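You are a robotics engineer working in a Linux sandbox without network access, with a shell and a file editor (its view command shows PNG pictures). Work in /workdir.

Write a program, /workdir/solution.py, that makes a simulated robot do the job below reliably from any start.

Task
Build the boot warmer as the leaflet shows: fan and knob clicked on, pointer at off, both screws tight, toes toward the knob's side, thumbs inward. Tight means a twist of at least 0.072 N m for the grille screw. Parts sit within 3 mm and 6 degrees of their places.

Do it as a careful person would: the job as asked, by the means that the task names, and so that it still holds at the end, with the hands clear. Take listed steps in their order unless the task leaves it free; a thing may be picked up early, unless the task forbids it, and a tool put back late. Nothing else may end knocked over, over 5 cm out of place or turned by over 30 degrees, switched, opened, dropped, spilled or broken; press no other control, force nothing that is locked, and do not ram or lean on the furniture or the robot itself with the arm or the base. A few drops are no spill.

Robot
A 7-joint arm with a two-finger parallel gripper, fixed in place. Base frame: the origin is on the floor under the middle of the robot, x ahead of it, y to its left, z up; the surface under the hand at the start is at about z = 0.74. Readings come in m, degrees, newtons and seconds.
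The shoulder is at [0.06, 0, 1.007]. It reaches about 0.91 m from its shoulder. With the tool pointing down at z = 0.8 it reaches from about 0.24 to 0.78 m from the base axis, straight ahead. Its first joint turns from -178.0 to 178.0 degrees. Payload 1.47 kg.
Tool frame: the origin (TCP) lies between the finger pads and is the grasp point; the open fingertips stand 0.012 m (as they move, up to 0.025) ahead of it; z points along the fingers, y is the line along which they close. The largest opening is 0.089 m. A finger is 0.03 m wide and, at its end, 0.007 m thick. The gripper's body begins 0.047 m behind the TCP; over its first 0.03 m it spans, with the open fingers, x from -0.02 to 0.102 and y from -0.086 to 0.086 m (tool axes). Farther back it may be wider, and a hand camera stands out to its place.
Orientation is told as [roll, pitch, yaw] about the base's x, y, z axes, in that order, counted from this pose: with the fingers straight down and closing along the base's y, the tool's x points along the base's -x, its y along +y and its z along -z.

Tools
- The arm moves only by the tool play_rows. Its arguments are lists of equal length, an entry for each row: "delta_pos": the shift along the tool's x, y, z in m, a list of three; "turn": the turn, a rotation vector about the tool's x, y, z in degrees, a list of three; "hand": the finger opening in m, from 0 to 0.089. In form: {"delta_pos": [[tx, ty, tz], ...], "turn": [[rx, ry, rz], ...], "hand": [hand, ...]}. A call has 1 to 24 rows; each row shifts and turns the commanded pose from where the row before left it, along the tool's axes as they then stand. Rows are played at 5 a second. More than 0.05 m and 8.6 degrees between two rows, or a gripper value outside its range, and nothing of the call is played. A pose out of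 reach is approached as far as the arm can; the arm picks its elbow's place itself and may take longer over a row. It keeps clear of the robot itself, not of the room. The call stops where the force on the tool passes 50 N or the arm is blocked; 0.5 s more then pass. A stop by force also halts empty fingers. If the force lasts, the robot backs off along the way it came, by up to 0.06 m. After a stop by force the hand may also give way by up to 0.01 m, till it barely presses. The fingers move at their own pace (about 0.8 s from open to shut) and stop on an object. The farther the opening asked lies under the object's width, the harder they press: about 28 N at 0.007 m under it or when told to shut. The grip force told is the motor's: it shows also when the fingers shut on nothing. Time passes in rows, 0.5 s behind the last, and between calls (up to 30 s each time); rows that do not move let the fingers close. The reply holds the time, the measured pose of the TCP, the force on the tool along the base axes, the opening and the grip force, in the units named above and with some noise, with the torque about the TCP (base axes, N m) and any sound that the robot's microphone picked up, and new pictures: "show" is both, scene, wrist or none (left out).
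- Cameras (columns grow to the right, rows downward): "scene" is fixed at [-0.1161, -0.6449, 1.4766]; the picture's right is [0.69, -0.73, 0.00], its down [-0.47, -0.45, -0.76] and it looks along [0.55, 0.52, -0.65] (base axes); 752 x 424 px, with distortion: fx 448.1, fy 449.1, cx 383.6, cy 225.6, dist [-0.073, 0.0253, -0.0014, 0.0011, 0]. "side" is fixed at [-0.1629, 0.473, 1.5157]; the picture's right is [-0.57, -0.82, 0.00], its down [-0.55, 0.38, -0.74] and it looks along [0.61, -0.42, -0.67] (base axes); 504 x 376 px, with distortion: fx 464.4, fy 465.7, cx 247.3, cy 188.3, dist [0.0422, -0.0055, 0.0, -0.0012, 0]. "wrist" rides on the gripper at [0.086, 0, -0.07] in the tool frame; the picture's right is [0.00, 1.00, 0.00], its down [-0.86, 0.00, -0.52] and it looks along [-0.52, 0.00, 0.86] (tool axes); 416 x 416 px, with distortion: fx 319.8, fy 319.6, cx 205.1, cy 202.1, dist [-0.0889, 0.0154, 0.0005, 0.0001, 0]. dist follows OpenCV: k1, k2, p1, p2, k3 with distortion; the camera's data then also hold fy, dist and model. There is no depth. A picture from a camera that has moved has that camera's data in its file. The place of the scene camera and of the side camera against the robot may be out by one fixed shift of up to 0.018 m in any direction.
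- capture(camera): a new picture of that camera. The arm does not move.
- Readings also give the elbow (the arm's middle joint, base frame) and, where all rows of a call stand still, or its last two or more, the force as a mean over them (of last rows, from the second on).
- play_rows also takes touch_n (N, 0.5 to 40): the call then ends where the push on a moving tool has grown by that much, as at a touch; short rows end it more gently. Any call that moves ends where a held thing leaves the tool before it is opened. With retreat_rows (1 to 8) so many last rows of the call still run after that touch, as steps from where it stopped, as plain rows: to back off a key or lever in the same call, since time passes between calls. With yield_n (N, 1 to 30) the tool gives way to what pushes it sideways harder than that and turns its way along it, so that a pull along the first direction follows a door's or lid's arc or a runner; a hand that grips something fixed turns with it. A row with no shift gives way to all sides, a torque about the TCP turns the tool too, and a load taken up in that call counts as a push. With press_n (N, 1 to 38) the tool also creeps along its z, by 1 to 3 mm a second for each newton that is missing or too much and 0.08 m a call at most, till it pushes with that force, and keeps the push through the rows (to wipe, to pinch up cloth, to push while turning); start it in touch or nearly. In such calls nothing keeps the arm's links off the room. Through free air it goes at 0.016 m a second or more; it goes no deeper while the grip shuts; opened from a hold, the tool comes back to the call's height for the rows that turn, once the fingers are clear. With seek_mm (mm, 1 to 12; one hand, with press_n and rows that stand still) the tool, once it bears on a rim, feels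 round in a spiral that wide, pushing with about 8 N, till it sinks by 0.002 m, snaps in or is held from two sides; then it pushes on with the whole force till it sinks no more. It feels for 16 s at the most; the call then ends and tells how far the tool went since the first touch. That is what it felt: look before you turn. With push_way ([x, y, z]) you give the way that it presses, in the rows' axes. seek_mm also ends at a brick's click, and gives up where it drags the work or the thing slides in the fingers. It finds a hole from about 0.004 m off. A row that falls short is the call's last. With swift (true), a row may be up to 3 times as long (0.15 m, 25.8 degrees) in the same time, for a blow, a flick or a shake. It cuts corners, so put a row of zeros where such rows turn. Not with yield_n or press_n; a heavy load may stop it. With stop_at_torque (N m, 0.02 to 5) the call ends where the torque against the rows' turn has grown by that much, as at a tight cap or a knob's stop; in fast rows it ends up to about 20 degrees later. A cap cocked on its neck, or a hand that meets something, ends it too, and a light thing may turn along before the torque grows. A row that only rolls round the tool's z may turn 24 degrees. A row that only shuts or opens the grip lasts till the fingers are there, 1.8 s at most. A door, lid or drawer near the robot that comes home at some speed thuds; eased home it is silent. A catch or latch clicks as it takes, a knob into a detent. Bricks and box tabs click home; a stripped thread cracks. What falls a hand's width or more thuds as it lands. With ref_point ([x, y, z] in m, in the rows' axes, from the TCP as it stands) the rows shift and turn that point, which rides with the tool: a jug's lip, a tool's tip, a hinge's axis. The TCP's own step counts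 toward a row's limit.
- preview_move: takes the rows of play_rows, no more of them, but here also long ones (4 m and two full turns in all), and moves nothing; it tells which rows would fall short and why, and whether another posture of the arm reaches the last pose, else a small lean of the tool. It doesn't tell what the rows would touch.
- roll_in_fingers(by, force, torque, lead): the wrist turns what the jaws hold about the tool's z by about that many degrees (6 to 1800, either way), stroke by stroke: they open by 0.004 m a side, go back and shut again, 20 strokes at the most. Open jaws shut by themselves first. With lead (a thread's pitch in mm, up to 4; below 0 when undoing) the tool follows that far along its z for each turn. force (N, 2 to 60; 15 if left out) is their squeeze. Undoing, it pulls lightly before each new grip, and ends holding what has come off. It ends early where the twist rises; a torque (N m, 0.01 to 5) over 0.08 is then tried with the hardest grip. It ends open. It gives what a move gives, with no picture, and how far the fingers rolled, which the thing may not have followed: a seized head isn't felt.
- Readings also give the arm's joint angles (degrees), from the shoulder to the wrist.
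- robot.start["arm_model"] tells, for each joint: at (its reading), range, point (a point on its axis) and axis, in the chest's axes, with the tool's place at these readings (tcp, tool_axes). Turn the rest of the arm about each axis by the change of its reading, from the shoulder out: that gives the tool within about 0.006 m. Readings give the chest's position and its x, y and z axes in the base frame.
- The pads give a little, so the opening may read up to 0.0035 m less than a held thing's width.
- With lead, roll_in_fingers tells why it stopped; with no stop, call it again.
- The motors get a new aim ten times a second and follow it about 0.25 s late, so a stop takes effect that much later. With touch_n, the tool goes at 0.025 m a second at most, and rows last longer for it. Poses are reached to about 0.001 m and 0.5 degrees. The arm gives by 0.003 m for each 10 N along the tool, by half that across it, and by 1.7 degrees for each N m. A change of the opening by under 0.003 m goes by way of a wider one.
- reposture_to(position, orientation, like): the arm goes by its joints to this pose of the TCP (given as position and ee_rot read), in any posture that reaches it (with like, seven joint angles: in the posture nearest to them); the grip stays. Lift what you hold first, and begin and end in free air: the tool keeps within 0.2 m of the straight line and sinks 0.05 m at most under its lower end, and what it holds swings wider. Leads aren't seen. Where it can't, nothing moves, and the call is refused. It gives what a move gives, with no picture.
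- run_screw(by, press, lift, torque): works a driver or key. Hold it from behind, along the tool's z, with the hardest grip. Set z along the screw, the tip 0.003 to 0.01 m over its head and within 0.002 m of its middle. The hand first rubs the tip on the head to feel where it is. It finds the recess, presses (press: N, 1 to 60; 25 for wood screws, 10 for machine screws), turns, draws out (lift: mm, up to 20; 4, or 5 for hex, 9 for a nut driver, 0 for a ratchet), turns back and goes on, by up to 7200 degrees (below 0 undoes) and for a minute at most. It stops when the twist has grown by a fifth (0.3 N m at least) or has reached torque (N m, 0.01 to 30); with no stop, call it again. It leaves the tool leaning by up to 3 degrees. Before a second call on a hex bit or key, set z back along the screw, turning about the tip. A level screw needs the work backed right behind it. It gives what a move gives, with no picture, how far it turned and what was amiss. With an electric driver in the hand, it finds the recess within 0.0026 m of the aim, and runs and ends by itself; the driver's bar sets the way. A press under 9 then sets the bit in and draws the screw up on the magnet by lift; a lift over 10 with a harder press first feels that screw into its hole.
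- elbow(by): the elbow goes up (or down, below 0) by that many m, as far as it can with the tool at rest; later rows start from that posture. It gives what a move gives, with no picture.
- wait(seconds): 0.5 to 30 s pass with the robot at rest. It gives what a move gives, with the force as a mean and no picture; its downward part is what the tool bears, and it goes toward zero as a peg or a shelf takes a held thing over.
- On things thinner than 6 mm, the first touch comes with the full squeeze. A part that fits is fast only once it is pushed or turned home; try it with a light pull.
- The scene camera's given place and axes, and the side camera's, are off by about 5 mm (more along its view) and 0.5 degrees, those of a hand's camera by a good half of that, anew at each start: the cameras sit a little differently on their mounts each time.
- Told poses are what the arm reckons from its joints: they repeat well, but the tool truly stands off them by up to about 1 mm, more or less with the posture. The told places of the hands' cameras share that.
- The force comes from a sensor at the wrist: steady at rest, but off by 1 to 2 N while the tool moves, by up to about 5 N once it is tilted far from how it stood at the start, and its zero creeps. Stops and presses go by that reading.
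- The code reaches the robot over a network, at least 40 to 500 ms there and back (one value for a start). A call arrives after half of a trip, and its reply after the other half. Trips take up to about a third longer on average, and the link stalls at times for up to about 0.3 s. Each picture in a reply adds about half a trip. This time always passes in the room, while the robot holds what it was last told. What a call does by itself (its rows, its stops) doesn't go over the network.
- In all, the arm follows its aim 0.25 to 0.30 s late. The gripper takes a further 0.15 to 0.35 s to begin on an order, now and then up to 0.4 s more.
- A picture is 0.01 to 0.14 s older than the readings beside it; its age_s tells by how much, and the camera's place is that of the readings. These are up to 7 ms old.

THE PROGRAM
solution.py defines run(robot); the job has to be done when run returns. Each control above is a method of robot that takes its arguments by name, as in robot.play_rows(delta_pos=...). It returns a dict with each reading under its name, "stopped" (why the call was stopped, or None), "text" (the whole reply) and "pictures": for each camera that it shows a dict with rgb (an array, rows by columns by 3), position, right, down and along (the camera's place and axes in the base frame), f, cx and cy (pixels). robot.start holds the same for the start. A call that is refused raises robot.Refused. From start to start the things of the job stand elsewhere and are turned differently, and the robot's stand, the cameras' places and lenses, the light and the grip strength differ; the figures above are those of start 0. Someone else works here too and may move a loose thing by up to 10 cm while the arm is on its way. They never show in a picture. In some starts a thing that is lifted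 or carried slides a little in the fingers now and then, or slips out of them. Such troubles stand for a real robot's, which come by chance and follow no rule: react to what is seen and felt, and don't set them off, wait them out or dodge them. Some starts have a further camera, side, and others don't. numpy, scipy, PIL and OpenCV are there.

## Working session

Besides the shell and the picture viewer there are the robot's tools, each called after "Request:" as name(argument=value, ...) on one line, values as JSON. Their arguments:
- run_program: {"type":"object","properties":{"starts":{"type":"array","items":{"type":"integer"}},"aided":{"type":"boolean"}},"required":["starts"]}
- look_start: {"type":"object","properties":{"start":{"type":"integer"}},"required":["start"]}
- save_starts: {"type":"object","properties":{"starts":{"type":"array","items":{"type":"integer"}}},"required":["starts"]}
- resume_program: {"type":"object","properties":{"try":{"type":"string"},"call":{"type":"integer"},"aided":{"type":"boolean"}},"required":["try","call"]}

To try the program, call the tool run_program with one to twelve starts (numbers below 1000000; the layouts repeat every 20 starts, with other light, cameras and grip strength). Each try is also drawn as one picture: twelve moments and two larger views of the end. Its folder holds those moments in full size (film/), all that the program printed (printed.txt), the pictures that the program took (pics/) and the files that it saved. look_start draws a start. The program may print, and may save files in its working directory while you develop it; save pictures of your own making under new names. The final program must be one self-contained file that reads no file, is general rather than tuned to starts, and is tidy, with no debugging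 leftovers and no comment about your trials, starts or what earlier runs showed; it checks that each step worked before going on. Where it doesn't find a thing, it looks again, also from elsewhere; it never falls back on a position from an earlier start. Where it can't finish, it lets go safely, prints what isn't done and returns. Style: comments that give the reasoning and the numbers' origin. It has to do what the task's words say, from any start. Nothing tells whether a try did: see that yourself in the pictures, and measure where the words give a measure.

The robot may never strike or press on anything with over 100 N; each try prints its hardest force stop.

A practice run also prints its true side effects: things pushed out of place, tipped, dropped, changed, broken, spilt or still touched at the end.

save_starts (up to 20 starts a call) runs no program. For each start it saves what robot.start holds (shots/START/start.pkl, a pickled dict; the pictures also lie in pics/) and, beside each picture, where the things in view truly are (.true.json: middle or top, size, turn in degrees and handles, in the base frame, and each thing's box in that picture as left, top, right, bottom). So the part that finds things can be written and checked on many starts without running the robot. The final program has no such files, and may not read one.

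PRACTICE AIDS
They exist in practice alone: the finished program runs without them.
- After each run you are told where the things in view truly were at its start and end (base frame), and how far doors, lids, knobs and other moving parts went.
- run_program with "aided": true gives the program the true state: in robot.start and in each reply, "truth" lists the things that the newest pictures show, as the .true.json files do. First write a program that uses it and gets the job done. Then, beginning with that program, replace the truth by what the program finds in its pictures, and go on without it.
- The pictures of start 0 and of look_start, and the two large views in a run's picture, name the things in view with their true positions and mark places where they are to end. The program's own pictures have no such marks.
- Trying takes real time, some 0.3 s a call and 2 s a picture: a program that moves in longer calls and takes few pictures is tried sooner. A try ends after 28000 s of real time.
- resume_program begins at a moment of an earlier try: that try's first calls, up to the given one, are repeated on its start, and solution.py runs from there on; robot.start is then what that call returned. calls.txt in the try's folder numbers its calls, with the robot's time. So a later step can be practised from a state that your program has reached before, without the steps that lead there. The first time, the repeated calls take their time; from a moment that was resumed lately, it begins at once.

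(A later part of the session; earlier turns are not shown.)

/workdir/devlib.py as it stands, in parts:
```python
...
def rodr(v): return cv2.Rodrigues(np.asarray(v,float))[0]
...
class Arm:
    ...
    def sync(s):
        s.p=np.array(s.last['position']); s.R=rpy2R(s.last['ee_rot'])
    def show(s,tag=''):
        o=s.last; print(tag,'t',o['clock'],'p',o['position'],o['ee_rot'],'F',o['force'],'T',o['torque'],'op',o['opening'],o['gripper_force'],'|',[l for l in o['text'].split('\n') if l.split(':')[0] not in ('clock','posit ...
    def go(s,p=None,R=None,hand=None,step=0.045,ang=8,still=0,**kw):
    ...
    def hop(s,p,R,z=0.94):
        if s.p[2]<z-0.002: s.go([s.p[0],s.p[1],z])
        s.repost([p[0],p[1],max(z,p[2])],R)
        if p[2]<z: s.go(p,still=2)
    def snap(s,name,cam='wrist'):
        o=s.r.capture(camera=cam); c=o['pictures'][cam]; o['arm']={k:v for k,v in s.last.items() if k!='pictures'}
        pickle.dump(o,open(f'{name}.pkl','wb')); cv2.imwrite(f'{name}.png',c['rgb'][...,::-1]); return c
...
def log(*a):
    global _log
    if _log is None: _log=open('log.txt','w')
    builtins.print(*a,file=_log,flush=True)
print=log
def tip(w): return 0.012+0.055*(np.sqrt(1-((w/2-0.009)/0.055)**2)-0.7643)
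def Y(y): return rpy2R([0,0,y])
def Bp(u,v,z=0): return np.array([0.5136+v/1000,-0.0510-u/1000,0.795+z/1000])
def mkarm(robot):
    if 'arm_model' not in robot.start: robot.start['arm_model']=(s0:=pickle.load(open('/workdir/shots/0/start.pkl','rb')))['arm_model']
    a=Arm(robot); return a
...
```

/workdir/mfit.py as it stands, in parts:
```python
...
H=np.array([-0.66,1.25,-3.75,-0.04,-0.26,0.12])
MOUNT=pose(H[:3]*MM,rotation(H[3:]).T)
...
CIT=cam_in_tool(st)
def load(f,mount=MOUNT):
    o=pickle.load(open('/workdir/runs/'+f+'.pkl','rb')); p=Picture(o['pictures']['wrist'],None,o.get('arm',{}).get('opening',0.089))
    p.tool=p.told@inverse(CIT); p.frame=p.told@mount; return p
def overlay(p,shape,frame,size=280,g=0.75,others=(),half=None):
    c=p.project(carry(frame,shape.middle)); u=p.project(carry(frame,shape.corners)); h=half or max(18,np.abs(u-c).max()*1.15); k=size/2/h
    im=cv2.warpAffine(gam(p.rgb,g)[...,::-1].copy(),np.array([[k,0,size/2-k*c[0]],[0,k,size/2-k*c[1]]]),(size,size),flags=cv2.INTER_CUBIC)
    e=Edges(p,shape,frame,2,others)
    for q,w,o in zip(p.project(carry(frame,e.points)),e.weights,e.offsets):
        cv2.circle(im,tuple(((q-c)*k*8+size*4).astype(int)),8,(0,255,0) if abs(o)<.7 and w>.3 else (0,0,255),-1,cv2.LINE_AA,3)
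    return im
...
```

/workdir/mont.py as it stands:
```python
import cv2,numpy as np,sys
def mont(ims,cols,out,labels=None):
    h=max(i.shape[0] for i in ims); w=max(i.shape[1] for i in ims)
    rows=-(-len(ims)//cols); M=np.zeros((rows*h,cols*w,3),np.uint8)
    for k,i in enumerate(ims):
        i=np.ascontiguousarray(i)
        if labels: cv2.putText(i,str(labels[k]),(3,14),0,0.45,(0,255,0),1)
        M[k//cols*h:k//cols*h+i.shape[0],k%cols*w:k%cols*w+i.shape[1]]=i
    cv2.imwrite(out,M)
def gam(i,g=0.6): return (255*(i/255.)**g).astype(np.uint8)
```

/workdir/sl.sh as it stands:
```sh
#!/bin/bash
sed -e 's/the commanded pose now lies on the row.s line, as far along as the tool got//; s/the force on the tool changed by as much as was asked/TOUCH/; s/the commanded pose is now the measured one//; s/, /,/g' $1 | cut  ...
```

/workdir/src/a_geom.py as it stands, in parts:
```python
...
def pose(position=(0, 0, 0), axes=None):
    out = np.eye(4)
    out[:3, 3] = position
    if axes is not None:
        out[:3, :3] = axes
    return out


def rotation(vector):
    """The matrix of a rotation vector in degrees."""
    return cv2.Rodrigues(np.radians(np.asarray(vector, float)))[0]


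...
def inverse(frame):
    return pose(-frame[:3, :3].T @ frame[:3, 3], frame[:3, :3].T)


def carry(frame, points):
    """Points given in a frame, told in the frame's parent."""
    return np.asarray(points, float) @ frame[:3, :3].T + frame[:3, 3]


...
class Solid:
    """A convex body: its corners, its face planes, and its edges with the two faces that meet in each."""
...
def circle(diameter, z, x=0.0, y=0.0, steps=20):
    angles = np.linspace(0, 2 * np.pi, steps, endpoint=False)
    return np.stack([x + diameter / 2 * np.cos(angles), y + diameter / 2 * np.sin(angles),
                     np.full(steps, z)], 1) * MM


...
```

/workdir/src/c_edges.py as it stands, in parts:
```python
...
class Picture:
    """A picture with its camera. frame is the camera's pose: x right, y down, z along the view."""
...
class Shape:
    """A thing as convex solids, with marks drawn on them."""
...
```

View /workdir/v/a.png

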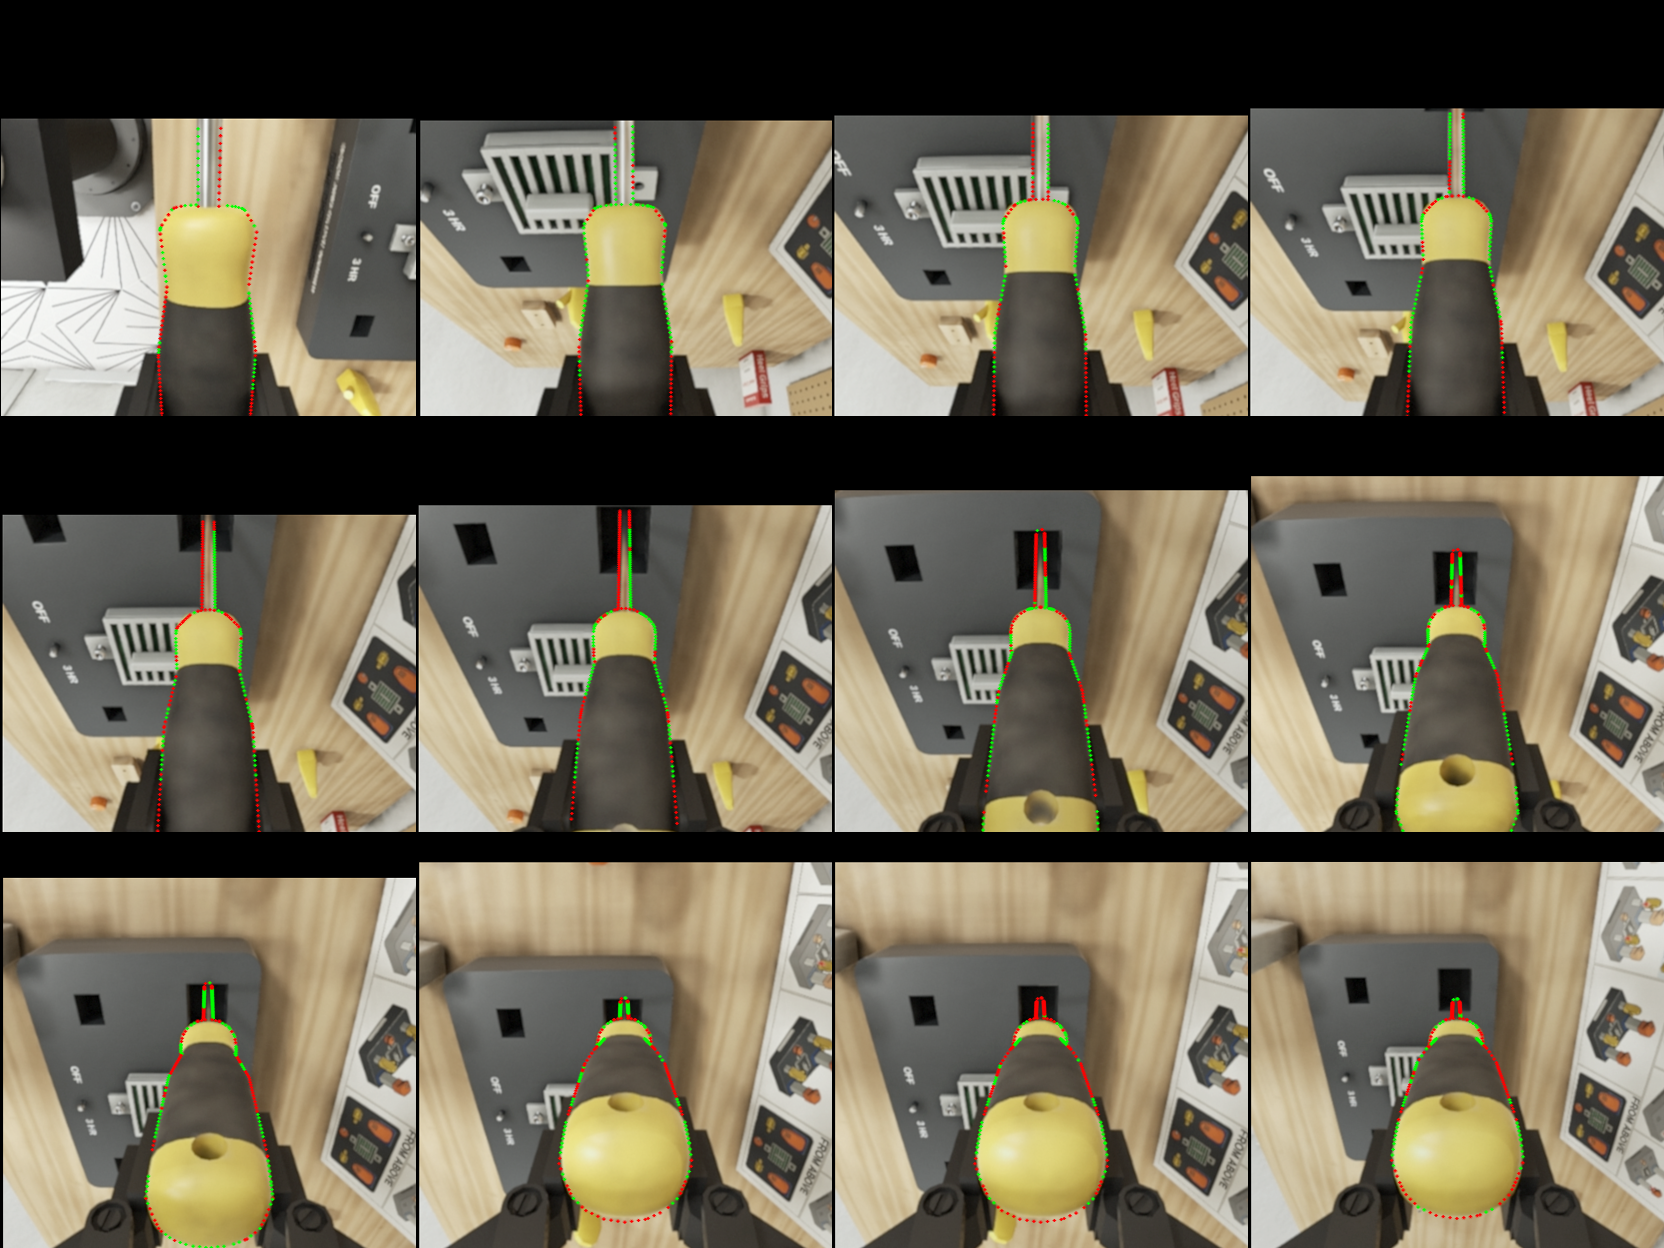

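```bash
cd /workdir && cat > drvlib.py <<'E'
from mfit import *
import devlib
V=np.vstack
c=lambda d,l: circle(d,-l,steps=16)
DRV=Shape([Solid(a) for a in [V([c(1,-101),c(5.5,-96),c(5.5,0)]),V([c(19.4,0),c(26.4,5),c(24,22)]),V([c(24,22),c(31.8,44),c(33,83)]),V([c(33,83),c(32,92),c(26.7,97.5),c(13.6,100.5)])]])
def inhand(a,name,H,lg):
    d=a.snap(name); p=Picture(d); T=p.told@inverse(CIT); p.frame=p.told@MOUNT; F=T@H
    fr=np.array([np.r_[T[:3,0],0,0,0],np.r_[T[:3,1],0,0,0],np.r_[T[:3,2],0,0,0],np.r_[0,0,0,T[:3,1]],np.r_[0,0,0,T[:3,0]]])
    F,s=fit(DRV,F,[p],fr,reaches=(20,15,10,6,4,3,2)); H=inverse(T)@F
    devlib.log('   ',name,round(s,2),'alpha',np.degrees(np.arctan2(H[0,2],H[2,2])).round(1),'G',(carry(H,[0,0,-lg])*1000).round(1),'tip',(carry(H,[0,0,.101])*1000).round(1))
    cv2.imwrite(name+'_o.png',overlay(p,DRV,F,416,half=208))
    return H
def alpha(H): return np.degrees(np.arctan2(H[0,2],H[2,2]))
def guess(al,G,lg): R=rotation([0,al,0]); return pose(np.array(G)+R[:,2]*lg,R)
E
cat > solution.py <<'E'
import sys; sys.path.insert(0,'/workdir')
from drvlib import *
from devlib import *
def run(robot):
    a=mkarm(robot); a.hand=0.0
    a.go(hand=0.02,still=1); a.go(a.p+[0,0,0.1]); a.go(hand=0.055)
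    hd=np.radians(92.1); d=np.array([np.cos(hd),np.sin(hd),0]); lg=0.05
    G=np.array([0.3126,-0.0011,0])-lg*d; yaw=92.1-180
    p=np.r_[G[:2],0.746+tip(0.033)]
    a.hop(p+[0,0,0.05],Y(yaw),0.96); a.go(p,still=2,step=0.02)
    a.go(hand=0.0,still=2); a.show('shut')
    a.go(p+[0,0,0.22]); H=inhand(a,'d_up',guess(87,[0,0,0.0145],lg),lg)
    g=0.0145; L=lg+0.101
    def at(tilt,slope,T):
        R=Y(-90)@rodr([0,-np.radians(tilt),0]); s=np.radians(slope)
        return T-L*np.array([0,np.cos(s),-np.sin(s)])-g*R[:,2],R
    T=Bp(-106,51,-14)
    a.go(*at(47,50.2,T+np.array([0,-0.04,0.06])))
    a.go(*at(47,50.2,T),touch_n=3); a.show('in')
    T=Bp(-110,51,-14)
    for k in range(1,11):
        a.go(*at(47*(1-k/10),50.2+39.8*k/10,T),still=2); a.show(f'arc{k}'); H=inhand(a,f'd_arc{k}',guess(min(87,alpha(H)-(8.7 if k>1 else 0)),carry(H,[0,0,-lg]),lg),lg)
        if alpha(H)<9: break
    p,R=at(0,90,T); p=p+R[:,0]*(-carry(H,[0,0,-lg])[0]-0.001); p[1]=Bp(-109.5,0)[1]-carry(H,[0,0,-lg])[0]-0.002
    a.go(p,R,still=2); H=inhand(a,'d_fin',guess(0,carry(H,[0,0,-lg]),lg),lg)
    a.go(a.p+[0,-0.012,0],still=2); a.show('off')
    a.go(a.p+[0,0,0.06],still=2);  H=inhand(a,'d_free',H,lg)
    t=carry(H,[0,0,0.101]); R=Y(180)
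    a.go(Bp(0,-29,40)-R@t,R,still=2); H=inhand(a,'d_over',H,lg)
    a.go(Bp(0,-29,19)-R@t,R,still=2); H=inhand(a,'d_near',H,lg)
    pickle.dump(H,open('H.pkl','wb'))
    o=a.last=robot.run_screw(by=3000,press=8,lift=4,torque=0.12); a.show('run'); a.sync(); H=inhand(a,'d_ran',H,lg)
E
```

```text
(no output)
```

Request:
resume_program(try="runs/009_start0", call=86, aided=true)

```text
start 0: the program ran to its end; ended at 243 s after 43 calls; force stops 0; side effects: bd driver is still touched; picture: runs/018_start0/film.png
truly, at the start (base frame, m): filter pad middle [0.338, -0.38, 0.748], turned 76.0 degrees; fan grille middle [0.382, -0.262, 0.752], turned -107.0 degrees; scent pod middle [0.359, 0.294, 0.758], turned 134.0 degrees; boot tube middle [0.306, 0.187, 0.795], turned 103.0 degrees; drip collar middle [0.575, 0.331, 0.746], turned -77.0 degrees; boot nozzle middle [0.563, 0.184, 0.77], turned -45.0 degrees; glove tube middle [0.353, 0.351, 0.772], turned 153.0 degrees; glove nozzle middle [0.511, -0.255, 0.775], turned 150.0 degrees; scent pod middle [0.397, 0.423, 0.758], turned 121.0 degrees; boot tube middle [0.382, 0.086, 0.795], turned -9.0 degrees; drip collar middle [0.419, 0.2, 0.746], turned 31.0 degrees; boot nozzle middle [0.678, 0.398, 0.77], turned -114.0 degrees; glove tube middle [0.6, 0.26, 0.772], turned -13.0 degrees; glove nozzle middle [0.723, -0.33, 0.775], turned -73.0 degrees; fan wheel middle [0.435, -0.505, 0.752], turned 93.0 degrees; grille screw middle [0.595, -0.372, 0.75], turned -135.0 degrees
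truly, at the end (base frame, m): filter pad middle [0.529, -0.051, 0.795], turned 90.0 degrees; fan grille middle [0.529, -0.051, 0.807], turned -90.0 degrees; scent pod middle [0.359, 0.294, 0.758], turned 134.0 degrees; boot tube middle [0.306, 0.187, 0.795], turned 103.0 degrees; drip collar middle [0.575, 0.331, 0.746], turned -77.0 degrees; boot nozzle middle [0.563, 0.184, 0.77], turned -45.0 degrees; glove tube middle [0.353, 0.351, 0.772], turned 153.0 degrees; glove nozzle middle [0.511, -0.255, 0.775], turned 150.0 degrees; scent pod middle [0.397, 0.423, 0.758], turned 121.0 degrees; boot tube middle [0.382, 0.086, 0.795], turned -9.0 degrees; drip collar middle [0.419, 0.2, 0.746], turned 31.0 degrees; boot nozzle middle [0.678, 0.398, 0.77], turned -114.0 degrees; glove tube middle [0.6, 0.26, 0.772], turned -13.0 degrees; glove nozzle middle [0.723, -0.33, 0.775], turned -73.0 degrees; grille screw middle [0.485, -0.05, 0.797], turned 30.0 degrees; grille screw middle [0.507, -0.345, 0.75], turned -56.0 degrees
```

```bash
cd /workdir && ./sl.sh runs/018_start0/log.txt 500 | cut -c1-500; python3 -c "
import cv2,glob
from mont import *
N='d_up d_arc4 d_arc8 d_fin d_free d_over d_near d_ran'.split()
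ims=[cv2.imread(f'runs/018_start0/{n}_o.png') for n in N]
mont(ims,4,'v/a.png',N)"
```

```text
shut t 140.4 p [0.3143,-0.0514,0.7706] [0.1,0.1,-88.1] F [-0.1,-0.1,0.2] T [0.02,-0.02,0.0] op 0.0336 27.9 | ['mean force: [-0.34,-0.26,-0.09]']
    d_up 0.49 alpha 88.0 G [ 1.1 -0.5 16.2] tip [152.    1.2  21.4]
in t 148.1 p [0.5648,-0.031,0.907] [0.1,-47.2,-90.1] F [0.2,-0.1,-1.0] T [-0.01,0.03,-0.03] op 0.0336 27.5 | []
arc1 t 149.4 p [0.5652,-0.0199,0.9146] [0.3,-42.6,-90.2] F [0.3,-1.0,-0.7] T [-0.16,-0.05,-0.02] op 0.0331 27.6 | ['mean force: [0.09,-1.13,-0.82]']
    d_arc1 0.53 alpha 68.6 G [-0.4 -0.3 21.8] tip [140.2  -1.   76.9]
arc2 t 150.8 p [0.5651,-0.0112,0.9213] [-0.1,-37.5,-90.0] F [-0.4,-0.3,-1.1] T [-0.02,-0.05,0.03] op 0.0329 27.6 | ['mean force: [-0.28,-0.33,-1.0]']
    d_arc2 0.6 alpha 57.0 G [-1.1 -0.4 22.9] tip [125.5  -5.8 105. ]
arc3 t 152.3 p [0.565,-0.0039,0.927] [-0.1,-33.4,-89.9] F [-0.4,-2.2,-0.6] T [-0.27,0.03,0.04] op 0.032 27.7 | ['mean force: [-0.63,-1.86,-0.86]']
    d_arc3 0.58 alpha 62.6 G [ 0.9 -0.5 17.6] tip [134.8  -5.8  87.1]
arc4 t 153.8 p [0.5649,0.0047,0.9324] [-0.1,-28.1,-89.9] F [-0.2,-0.7,-1.0] T [-0.09,-0.05,0.01] op 0.0315 27.8 | ['mean force: [-0.17,-0.84,-0.92]']
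    d_arc4 0.59 alpha 53.9 G [ 0.6 -0.3 18.3] tip [122.7  -1.3 107.1]
arc5 t 155.2 p [0.5648,0.0127,0.9366] [-0.1,-23.5,-89.9] F [-0.5,-0.9,-0.8] T [-0.13,0.02,0.03] op 0.0315 27.6 | ['mean force: [-0.45,-0.57,-0.7]']
    d_arc5 0.52 alpha 44.8 G [ 0.8 -0.3 19.5] tip [107.2  -0.6 126.7]
arc6 t 156.7 p [0.5648,0.0216,0.9403] [0.3,-18.8,-90.1] F [-0.3,-1.6,-0.7] T [-0.16,-0.04,0.01] op 0.0315 27.6 | ['mean force: [-0.47,-1.05,-0.8]']
    d_arc6 0.39 alpha 33.5 G [ 2.  -0.4 20.4] tip [ 85.3  -0.2 146.3]
arc7 t 158.3 p [0.5647,0.0314,0.9432] [0.2,-13.9,-90.1] F [-0.7,-0.5,-1.8] T [-0.12,-0.06,0.02] op 0.0315 27.7 | ['mean force: [-0.48,-1.02,-1.26]']
    d_arc7 0.36 alpha 24.0 G [ 2.3 -0.4 21.2] tip [ 63.6   0.2 159.1]
arc8 t 159.8 p [0.5653,0.0404,0.9453] [0.1,-9.5,-90.1] F [-0.2,-0.7,-1.1] T [-0.16,-0.05,0.01] op 0.0315 28.0 | ['mean force: [-0.3,-0.61,-1.1]']
    d_arc8 0.34 alpha 14.5 G [ 3.6 -0.2 20.8] tip [ 41.5  -0.5 167. ]
arc9 t 161.2 p [0.5651,0.0488,0.9465] [-0.1,-4.7,-90.1] F [-0.5,-1.5,-1.5] T [-0.18,-0.1,0.01] op 0.0315 27.7 | ['mean force: [-0.4,-1.36,-1.4]']
    d_arc9 0.45 alpha 9.3 G [ 1.1 -0.4 22.1] tip [ 25.5  -0.8 171.1]
arc10 t 162.7 p [0.5646,0.0585,0.9463] [0.4,-0.1,-90.1] F [0.2,-1.4,-1.2] T [-0.27,0.01,0.01] op 0.0315 28.1 | ['mean force: [0.05,-1.15,-0.85]']
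    d_arc10 0.51 alpha -0.1 G [ 1.2 -0.6 21.7] tip [  0.9  -2.2 172.7]
    d_fin 0.47 alpha 0.0 G [ 1.4 -0.5 21.7] tip [  1.4  -2.  172.7]
off t 165.6 p [0.5647,0.043,0.9469] [0.0,0.3,-90.1] F [-0.4,-0.4,-1.2] T [0.07,-0.05,0.0] op 0.0315 27.9 | ['mean force: [-0.4,-0.45,-0.92]']
    d_free 0.46 alpha -0.1 G [ 1.4 -0.4 21.7] tip [  1.2  -0.9 172.7]
    d_over 0.57 alpha -0.2 G [ 1.1 -0.5 21.6] tip [  0.7  -1.9 172.6]
    d_near 0.57 alpha 0.0 G [ 1.2 -0.5 21.7] tip [  1.3  -2.  172.7]
run t 242.9 p [0.484,-0.0509,0.9861] [0.7,0.5,32.5] F [-0.2,-0.2,-1.1] T [0.03,-0.03,0.01] op 0.0315 28.1 | ['turned: 92.0']
    d_ran 0.47 alpha 0.9 G [ 1.5 -0.3 17.6] tip [  3.8  -1.  168.6]
```

View /workdir/v/a.png

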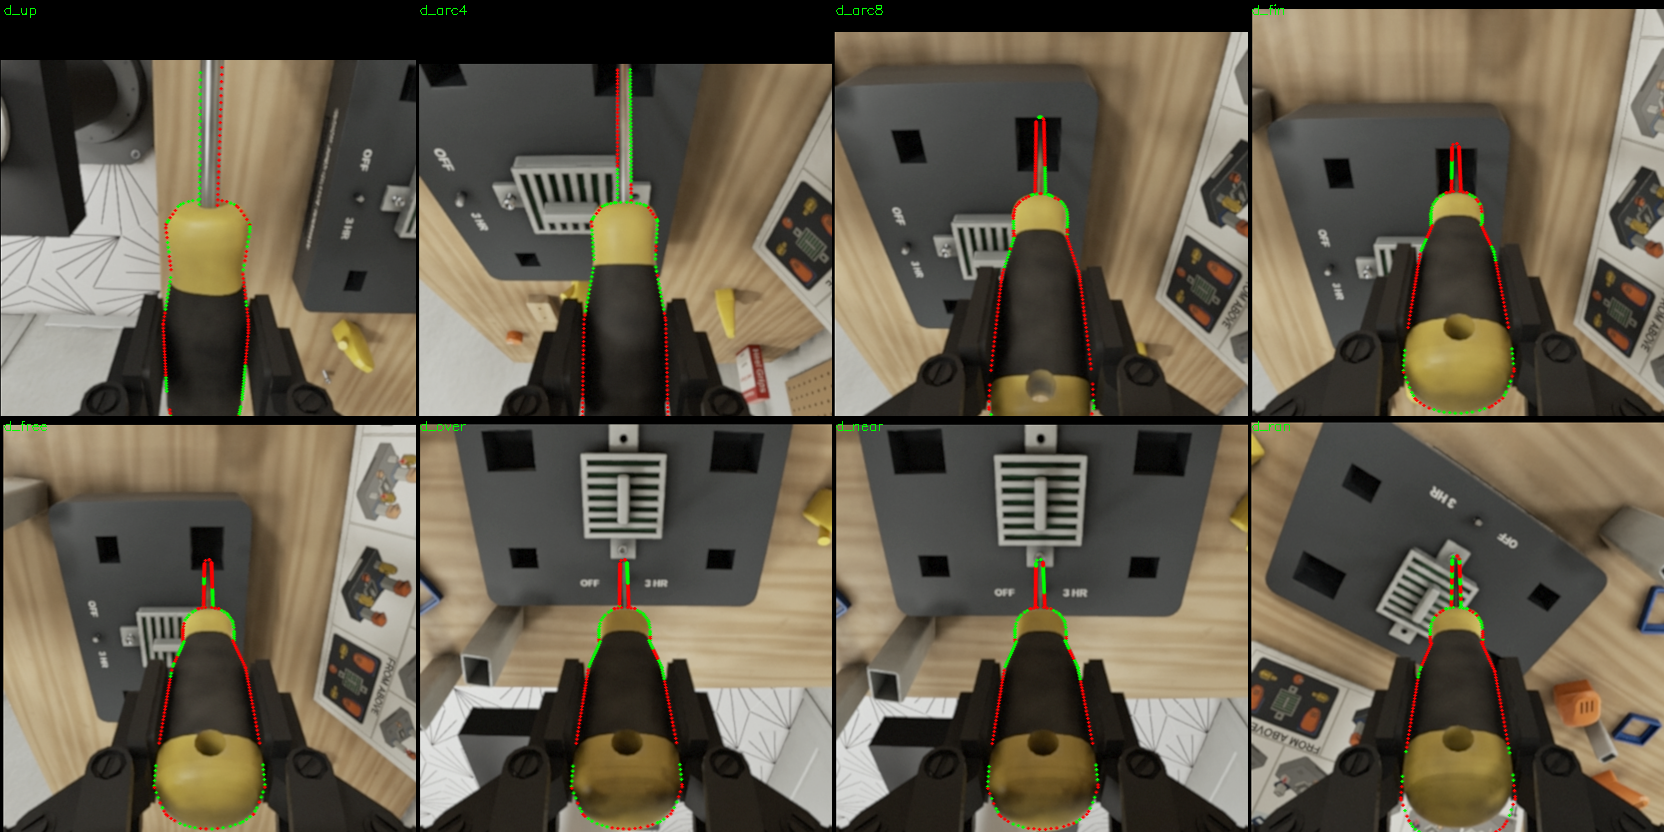

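```bash
cd /workdir && tail -3 runs/018_start0/calls.txt; cat > solution.py <<'E'
import sys; sys.path.insert(0,'/workdir')
from drvlib import *
from devlib import *
def scr(robot):
    c=robot.capture(camera='wrist'); return [(t['yaw'],t['foot_top_z'][0],t['tilt'],t['centre']) for t in c['truth'] if 'screw' in t['name']][:1]
def run(robot):
    a=mkarm(robot); a.hand=0.0; lg=0.05
    H=pickle.load(open('/workdir/runs/018_start0/H.pkl','rb'))
    for i in range(4):
        o=a.last=robot.run_screw(by=3000,press=8,lift=4,torque=0.12); print(o['text']); print({k:v for k,v in o.items() if k not in('text','pictures','truth')}); a.sync(); H=inhand(a,f'd_ran{i}',H,lg); print(scr(robot))
E
```

```text
127 172.3 s capture
128 242.9 s run_screw
129 243.0 s capture
```

Request:
resume_program(try="runs/018_start0", call=129, aided=true)

```text
start 0: the program ran to its end; ended at 401 s after 12 calls; force stops 0; side effects: bd driver is still touched; picture: runs/019_start0/film.png
truly, at the start (base frame, m): filter pad middle [0.338, -0.38, 0.748], turned 76.0 degrees; fan grille middle [0.382, -0.262, 0.752], turned -107.0 degrees; scent pod middle [0.359, 0.294, 0.758], turned 134.0 degrees; boot tube middle [0.306, 0.187, 0.795], turned 103.0 degrees; drip collar middle [0.575, 0.331, 0.746], turned -77.0 degrees; boot nozzle middle [0.563, 0.184, 0.77], turned -45.0 degrees; glove tube middle [0.353, 0.351, 0.772], turned 153.0 degrees; glove nozzle middle [0.511, -0.255, 0.775], turned 150.0 degrees; scent pod middle [0.397, 0.423, 0.758], turned 121.0 degrees; boot tube middle [0.382, 0.086, 0.795], turned -9.0 degrees; drip collar middle [0.419, 0.2, 0.746], turned 31.0 degrees; boot nozzle middle [0.678, 0.398, 0.77], turned -114.0 degrees;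 glove tube middle [0.6, 0.26, 0.772], turned -13.0 degrees; glove nozzle middle [0.723, -0.33, 0.775], turned -73.0 degrees; fan wheel middle [0.435, -0.505, 0.752], turned 93.0 degrees; grille screw middle [0.595, -0.372, 0.75], turned -135.0 degrees
truly, at the end (base frame, m): filter pad middle [0.529, -0.051, 0.795], turned 90.0 degrees; fan grille middle [0.529, -0.051, 0.807], turned -90.0 degrees; scent pod middle [0.359, 0.294, 0.758], turned 134.0 degrees; boot tube middle [0.306, 0.187, 0.795], turned 103.0 degrees; drip collar middle [0.575, 0.331, 0.746], turned -77.0 degrees; boot nozzle middle [0.563, 0.184, 0.77], turned -45.0 degrees; glove tube middle [0.353, 0.351, 0.772], turned 153.0 degrees; glove nozzle middle [0.511, -0.255, 0.775], turned 150.0 degrees; scent pod middle [0.397, 0.423, 0.758], turned 121.0 degrees; boot tube middle [0.382, 0.086, 0.795], turned -9.0 degrees; drip collar middle [0.419, 0.2, 0.746], turned 31.0 degrees; boot nozzle middle [0.678, 0.398, 0.77], turned -114.0 degrees; glove tube middle [0.6, 0.26, 0.772], turned -13.0 degrees; glove nozzle middle [0.723, -0.33, 0.775], turned -73.0 degrees; grille screw middle [0.485, -0.05, 0.793], turned -72.0 degrees; grille screw middle [0.507, -0.345, 0.75], turned -56.0 degrees
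```

```bash
cd /workdir && cat runs/019_start0/log.txt | grep -v "^chest\|^elbow" | cut -c1-700; cat runs/019_start0/calls.txt | tail -12
```

```text
clock: 294.3
position: [0.4826, -0.0497, 0.9844]
ee_rot: [0.2, 1.0, 48.5]
force: [-0.7, 0.0, -0.8]
torque: [0.0, -0.1, 0.01]
opening: 0.0315
gripper_force: 28.2
joint angles: [-13.7, -8.5, 6.9, 123.1, 0.4, 66.1, 124.4]
turned: 970.0
{'stopped': None, 'clock': 294.3, 'position': [0.4826, -0.0497, 0.9844], 'ee_rot': [0.2, 1.0, 48.5], 'force': [-0.7, 0.0, -0.8], 'torque': [0.0, -0.1, 0.01], 'opening': 0.0315, 'gripper_force': 28.2, 'joint angles': [-13.7, -8.5, 6.9, 123.1, 0.4, 66.1, 124.4], 'elbow': [0.0701, 0.0038, 1.3038], 'chest position': [0.0001, 0.0001, 1.0069], 'chest axes': [[1.0, 0.0, 0.0], [0.0, 1.0, 0.0], [0.0, 0.0, 1.0]], 'turned': 970.0}
    d_ran0 0.57 alpha -1.9 G [ 1.1 -0.4 21.3] tip [ -3.8  -1.3 172.2]
[(44.0, 0.786, 0, [0.485, -0.05, 0.796])]
clock: 348.6
position: [0.4827, -0.0508, 0.9824]
ee_rot: [0.4, 1.1, 64.4]
force: [-0.1, -0.1, -0.7]
torque: [0.01, -0.03, 0.02]
opening: 0.0315
gripper_force: 27.8
joint angles: [-10.4, -8.3, 3.8, 123.2, -0.4, 65.8, 109.2]
turned: 970.0
{'stopped': None, 'clock': 348.6, 'position': [0.4827, -0.0508, 0.9824], 'ee_rot': [0.4, 1.1, 64.4], 'force': [-0.1, -0.1, -0.7], 'torque': [0.01, -0.03, 0.02], 'opening': 0.0315, 'gripper_force': 27.8, 'joint angles': [-10.4, -8.3, 3.8, 123.2, -0.4, 65.8, 109.2], 'elbow': [0.0701, 0.002, 1.3039], 'chest position': [0.0001, 0.0001, 1.0069], 'chest axes': [[1.0, 0.0, 0.0], [0.0, 1.0, 0.0], [0.0, 0.0, 1.0]], 'turned': 970.0}
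    d_ran1 0.32 alpha -1.9 G [ 1.1 -1.9 21.1] tip [ -4.   -9.4 171.8]
[(60.0, 0.784, 0, [0.485, -0.05, 0.794])]
clock: 388.0
position: [0.4839, -0.0509, 0.9763]
ee_rot: [0.1, 1.5, 122.8]
force: [-0.4, 0.4, 0.8]
torque: [-0.05, -0.08, 0.02]
opening: 0.0315
gripper_force: 27.7
joint angles: [-6.2, -9.0, 0.0, 125.3, -1.4, 62.9, 51.6]
turned: 662.0
stopped: the twist has grown
{'stopped': 'the twist has grown', 'clock': 388.0, 'position': [0.4839, -0.0509, 0.9763], 'ee_rot': [0.1, 1.5, 122.8], 'force': [-0.4, 0.4, 0.8], 'torque': [-0.05, -0.08, 0.02], 'opening': 0.0315, 'gripper_force': 27.7, 'joint angles': [-6.2, -9.0, 0.0, 125.3, -1.4, 62.9, 51.6], 'elbow': [0.0663, -0.001, 1.3051], 'chest position': [0.0001, 0.0001, 1.0069], 'chest axes': [[1.0, 0.0, 0.0], [0.0, 1.0, 0.0], [0.0, 0.0, 1.0]], 'turned': 662.0}
    d_ran2 0.68 alpha -1.1 G [ 0.5 -0.4 20.9] tip [ -2.4  -1.8 171.9]
[(-62.0, 0.783, 0, [0.485, -0.05, 0.793])]
clock: 400.7
position: [0.4861, -0.051, 0.9764]
ee_rot: [-0.1, 1.7, -72.1]
force: [-0.3, 0.1, 0.8]
torque: [-0.03, -0.05, 0.02]
opening: 0.0315
gripper_force: 27.8
joint angles: [5.9, -7.5, -12.8, 123.2, -0.2, 64.9, -114.6]
turned: 3.0
stopped: the twist has grown
{'stopped': 'the twist has grown', 'clock': 400.7, 'position': [0.4861, -0.051, 0.9764], 'ee_rot': [-0.1, 1.7, -72.1], 'force': [-0.3, 0.1, 0.8], 'torque': [-0.03, -0.05, 0.02], 'opening': 0.0315, 'gripper_force': 27.8, 'joint angles': [5.9, -7.5, -12.8, 123.2, -0.2, 64.9, -114.6], 'elbow': [0.0739, -0.0099, 1.304], 'chest position': [0.0001, 0.0001, 1.0069], 'chest axes': [[1.0, 0.0, 0.0], [0.0, 1.0, 0.0], [0.0, 0.0, 1.0]], 'turned': 3.0}
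    d_ran3 0.32 alpha -2.5 G [ 0.6  2.  20.9] tip [ -6.1  10.8 171.5]
[(-72.0, 0.783, 0, [0.485, -0.05, 0.793])]
130 294.3 s run_screw
131 294.4 s capture
132 294.6 s capture
133 348.6 s run_screw
134 348.7 s capture
135 349.1 s capture
136 388.0 s run_screw
137 388.1 s capture
138 388.3 s capture
139 400.7 s run_screw
140 400.8 s capture
141 401.1 s capture
```

```bash
cd /workdir && cat > solution.py <<'E'
import sys; sys.path.insert(0,'/workdir')
from drvlib import *
from devlib import *
def scr(robot):
    c=robot.capture(camera='wrist'); return [(t['yaw'],t['foot_top_z'][0],t['tilt'],t['centre']) for t in c['truth'] if 'screw' in t['name']][:1]
def run(robot):
    a=mkarm(robot); a.hand=0.0; lg=0.05
    for T in (0.05,0.05,0.07,0.09,0.12,0.15,0.2,0.25,0.3,0.4,0.5):
        o=a.last=robot.run_screw(by=900,press=10,lift=4,torque=T); a.show(str(T)); print('     ',scr(robot))
E
```

```text
(no output)
```

Request:
resume_program(try="runs/019_start0", call=135, aided=true)

```text
start 0: the program ran to its end; ended at 475 s after 22 calls; force stops 0; side effects: bd driver is still touched; picture: runs/020_start0/film.png
truly, at the start (base frame, m): filter pad middle [0.338, -0.38, 0.748], turned 76.0 degrees; fan grille middle [0.382, -0.262, 0.752], turned -107.0 degrees; scent pod middle [0.359, 0.294, 0.758], turned 134.0 degrees; boot tube middle [0.306, 0.187, 0.795], turned 103.0 degrees; drip collar middle [0.575, 0.331, 0.746], turned -77.0 degrees; boot nozzle middle [0.563, 0.184, 0.77], turned -45.0 degrees; glove tube middle [0.353, 0.351, 0.772], turned 153.0 degrees; glove nozzle middle [0.511, -0.255, 0.775], turned 150.0 degrees; scent pod middle [0.397, 0.423, 0.758], turned 121.0 degrees; boot tube middle [0.382, 0.086, 0.795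], turned -9.0 degrees; drip collar middle [0.419, 0.2, 0.746], turned 31.0 degrees; boot nozzle middle [0.678, 0.398, 0.77], turned -114.0 degrees; glove tube middle [0.6, 0.26, 0.772], turned -13.0 degrees; glove nozzle middle [0.723, -0.33, 0.775], turned -73.0 degrees; fan wheel middle [0.435, -0.505, 0.752], turned 93.0 degrees; grille screw middle [0.595, -0.372, 0.75], turned -135.0 degrees
truly, at the end (base frame, m): filter pad middle [0.529, -0.051, 0.795], turned 90.0 degrees; fan grille middle [0.529, -0.051, 0.807], turned -90.0 degrees; scent pod middle [0.359, 0.294, 0.758], turned 134.0 degrees; boot tube middle [0.306, 0.187, 0.795], turned 103.0 degrees; drip collar middle [0.575, 0.331, 0.746], turned -77.0 degrees; boot nozzle middle [0.563, 0.184, 0.77], turned -45.0 degrees; glove tube middle [0.353, 0.351, 0.772], turned 153.0 degrees; glove nozzle middle [0.511, -0.255, 0.775], turned 150.0 degrees; scent pod middle [0.397, 0.423, 0.758], turned 121.0 degrees; boot tube middle [0.382, 0.086, 0.795], turned -9.0 degrees; drip collar middle [0.419, 0.2, 0.746], turned 31.0 degrees; boot nozzle middle [0.678, 0.398, 0.77], turned -114.0 degrees; glove tube middle [0.6, 0.26, 0.772], turned -13.0 degrees; glove nozzle middle [0.723, -0.33, 0.775], turned -73.0 degrees; grille screw middle [0.485, -0.05, 0.793], turned -143.0 degrees; grille screw middle [0.507, -0.345, 0.75], turned -56.0 degrees
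```

```bash
cd /workdir && ./sl.sh runs/020_start0/log.txt 400
```

```text
0.05 t 389.1 p [0.4834,-0.0503,0.9765] [0.2,1.8,132.2] F [-0.5,0.4,1.0] T [-0.04,-0.06,0.02] op 0.0315 28.2 | ['turned: 662.0','stopped: the twist has grown']
      [(-51.0,0.783,0,[0.485,-0.05,0.793])]
0.05 t 401.5 p [0.486,-0.0503,0.9763] [0.0,1.7,-60.2] F [-1.1,0.7,1.2] T [-0.07,-0.12,0.02] op 0.0315 27.8 | ['turned: 0.0','stopped: the twist has grown']
      [(-61.0,0.783,0,[0.485,-0.05,0.793])]
0.07 t 409.5 p [0.4869,-0.05,0.9761] [-0.4,1.5,-70.9] F [-0.8,-0.1,0.6] T [0.04,-0.1,0.02] op 0.0315 27.7 | ['turned: 0.0','stopped: the twist has grown']
      [(-71.0,0.783,0,[0.485,-0.05,0.793])]
0.09 t 417.3 p [0.4864,-0.0499,0.9761] [-0.2,1.3,-79.7] F [-0.5,-0.2,1.1] T [0.0,-0.06,0.01] op 0.0315 27.6 | ['turned: 0.0','stopped: the twist has grown']
      [(-79.0,0.783,0,[0.485,-0.05,0.793])]
0.12 t 425.1 p [0.4857,-0.0499,0.9763] [0.0,1.2,-89.4] F [-0.6,0.1,0.7] T [-0.04,-0.07,0.02] op 0.0315 28.1 | ['turned: 4.0','stopped: the twist has grown']
      [(-91.0,0.783,0,[0.485,-0.05,0.793])]
0.15 t 433.0 p [0.4861,-0.0504,0.9763] [0.0,1.3,-99.9] F [-0.1,0.0,0.4] T [-0.01,0.0,0.02] op 0.0315 28.2 | ['turned: 0.0','stopped: the twist has grown']
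      [(-100.0,0.783,0,[0.485,-0.05,0.793])]
0.2 t 443.6 p [0.485,-0.0504,0.9762] [0.4,1.3,-110.3] F [0.0,-0.2,0.5] T [0.01,-0.02,0.02] op 0.032 28.2 | ['turned: 0.0','stopped: the twist has grown']
      [(-110.0,0.783,0,[0.485,-0.05,0.793])]
0.25 t 451.5 p [0.4863,-0.0498,0.9763] [0.3,1.0,-120.2] F [-0.1,0.2,0.2] T [-0.05,-0.07,0.01] op 0.032 27.6 | ['turned: 3.0','stopped: the twist has grown']
      [(-120.0,0.783,0,[0.485,-0.05,0.793])]
0.3 t 459.4 p [0.487,-0.0503,0.9763] [0.2,1.1,-130.1] F [-0.2,0.5,0.2] T [-0.07,-0.02,0.02] op 0.032 28.0 | ['turned: 0.0','stopped: the twist has grown']
      [(-129.0,0.783,0,[0.485,-0.05,0.793])]
0.4 t 467.3 p [0.4884,-0.05,0.9762] [0.0,0.7,-138.6] F [-0.1,0.0,1.0] T [-0.01,0.04,0.02] op 0.032 28.1 | ['turned: 0.0','stopped: the twist has grown']
      [(-136.0,0.783,0,[0.485,-0.05,0.793])]
0.5 t 475.0 p [0.488,-0.0492,0.976] [0.4,0.8,-146.7] F [-0.5,0.0,0.7] T [0.02,-0.03,0.02] op 0.0329 27.9 | ['turned: 0.0','stopped: the twist has grown']
      [(-143.0,0.783,0,[0.485,-0.05,0.793])]
```

```bash
cd /workdir && cat > solution.py <<'E'
import sys; sys.path.insert(0,'/workdir')
from drvlib import *
from devlib import *
def scr(robot):
    c=robot.capture(camera='wrist'); return [(t['yaw'],t['foot_top_z'][0],t['tilt'],t['centre']) for t in c['truth'] if 'screw' in t['name']][:1]
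def run(robot):
    a=mkarm(robot); a.hand=0.0; lg=0.05; z=[0,0,0]
    a.go(a.p+[0,0,-0.003],still=2); a.show('press')
    for i in range(60):
        a.last=robot.play_rows(delta_pos=[z],turn=[[0,0,3]],hand=[0]); a.show(str(i)); print('     ',scr(robot))
        if 'heard' in a.last['text']: break
E
```

```text
(no output)
```

Request:
resume_program(try="runs/020_start0", call=137, aided=true)

```text
start 0: the program ran to its end; ended at 452 s after 121 calls; force stops 0; side effects: bd driver is still touched; picture: runs/021_start0/film.png
truly, at the start (base frame, m): filter pad middle [0.338, -0.38, 0.748], turned 76.0 degrees; fan grille middle [0.382, -0.262, 0.752], turned -107.0 degrees; scent pod middle [0.359, 0.294, 0.758], turned 134.0 degrees; boot tube middle [0.306, 0.187, 0.795], turned 103.0 degrees; drip collar middle [0.575, 0.331, 0.746], turned -77.0 degrees; boot nozzle middle [0.563, 0.184, 0.77], turned -45.0 degrees; glove tube middle [0.353, 0.351, 0.772], turned 153.0 degrees; glove nozzle middle [0.511, -0.255, 0.775], turned 150.0 degrees; scent pod middle [0.397, 0.423, 0.758], turned 121.0 degrees; boot tube middle [0.382, 0.086, 0.795], turned -9.0 degrees; drip collar middle [0.419, 0.2, 0.746], turned 31.0 degrees; boot nozzle middle [0.678, 0.398, 0.77], turned -114.0 degrees; glove tube middle [0.6, 0.26, 0.772], turned -13.0 degrees; glove nozzle middle [0.723, -0.33, 0.775], turned -73.0 degrees; fan wheel middle [0.435, -0.505, 0.752], turned 93.0 degrees; grille screw middle [0.595, -0.372, 0.75], turned -135.0 degrees
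truly, at the end (base frame, m): filter pad middle [0.529, -0.051, 0.795], turned 90.0 degrees; fan grille middle [0.529, -0.052, 0.807], turned -91.0 degrees; scent pod middle [0.359, 0.294, 0.758], turned 134.0 degrees; boot tube middle [0.306, 0.187, 0.795], turned 103.0 degrees; drip collar middle [0.575, 0.331, 0.746], turned -77.0 degrees; boot nozzle middle [0.563, 0.184, 0.77], turned -45.0 degrees; glove tube middle [0.353, 0.351, 0.772], turned 153.0 degrees; glove nozzle middle [0.511, -0.255, 0.775], turned 150.0 degrees; scent pod middle [0.397, 0.423, 0.758], turned 121.0 degrees; boot tube middle [0.382, 0.086, 0.795], turned -9.0 degrees; drip collar middle [0.419, 0.2, 0.746], turned 31.0 degrees; boot nozzle middle [0.678, 0.398, 0.77], turned -114.0 degrees; glove tube middle [0.6, 0.26, 0.772], turned -13.0 degrees; glove nozzle middle [0.723, -0.33, 0.775], turned -73.0 degrees; grille screw middle [0.485, -0.05, 0.793], turned -146.0 degrees; grille screw middle [0.507, -0.345, 0.75], turned -56.0 degrees
```

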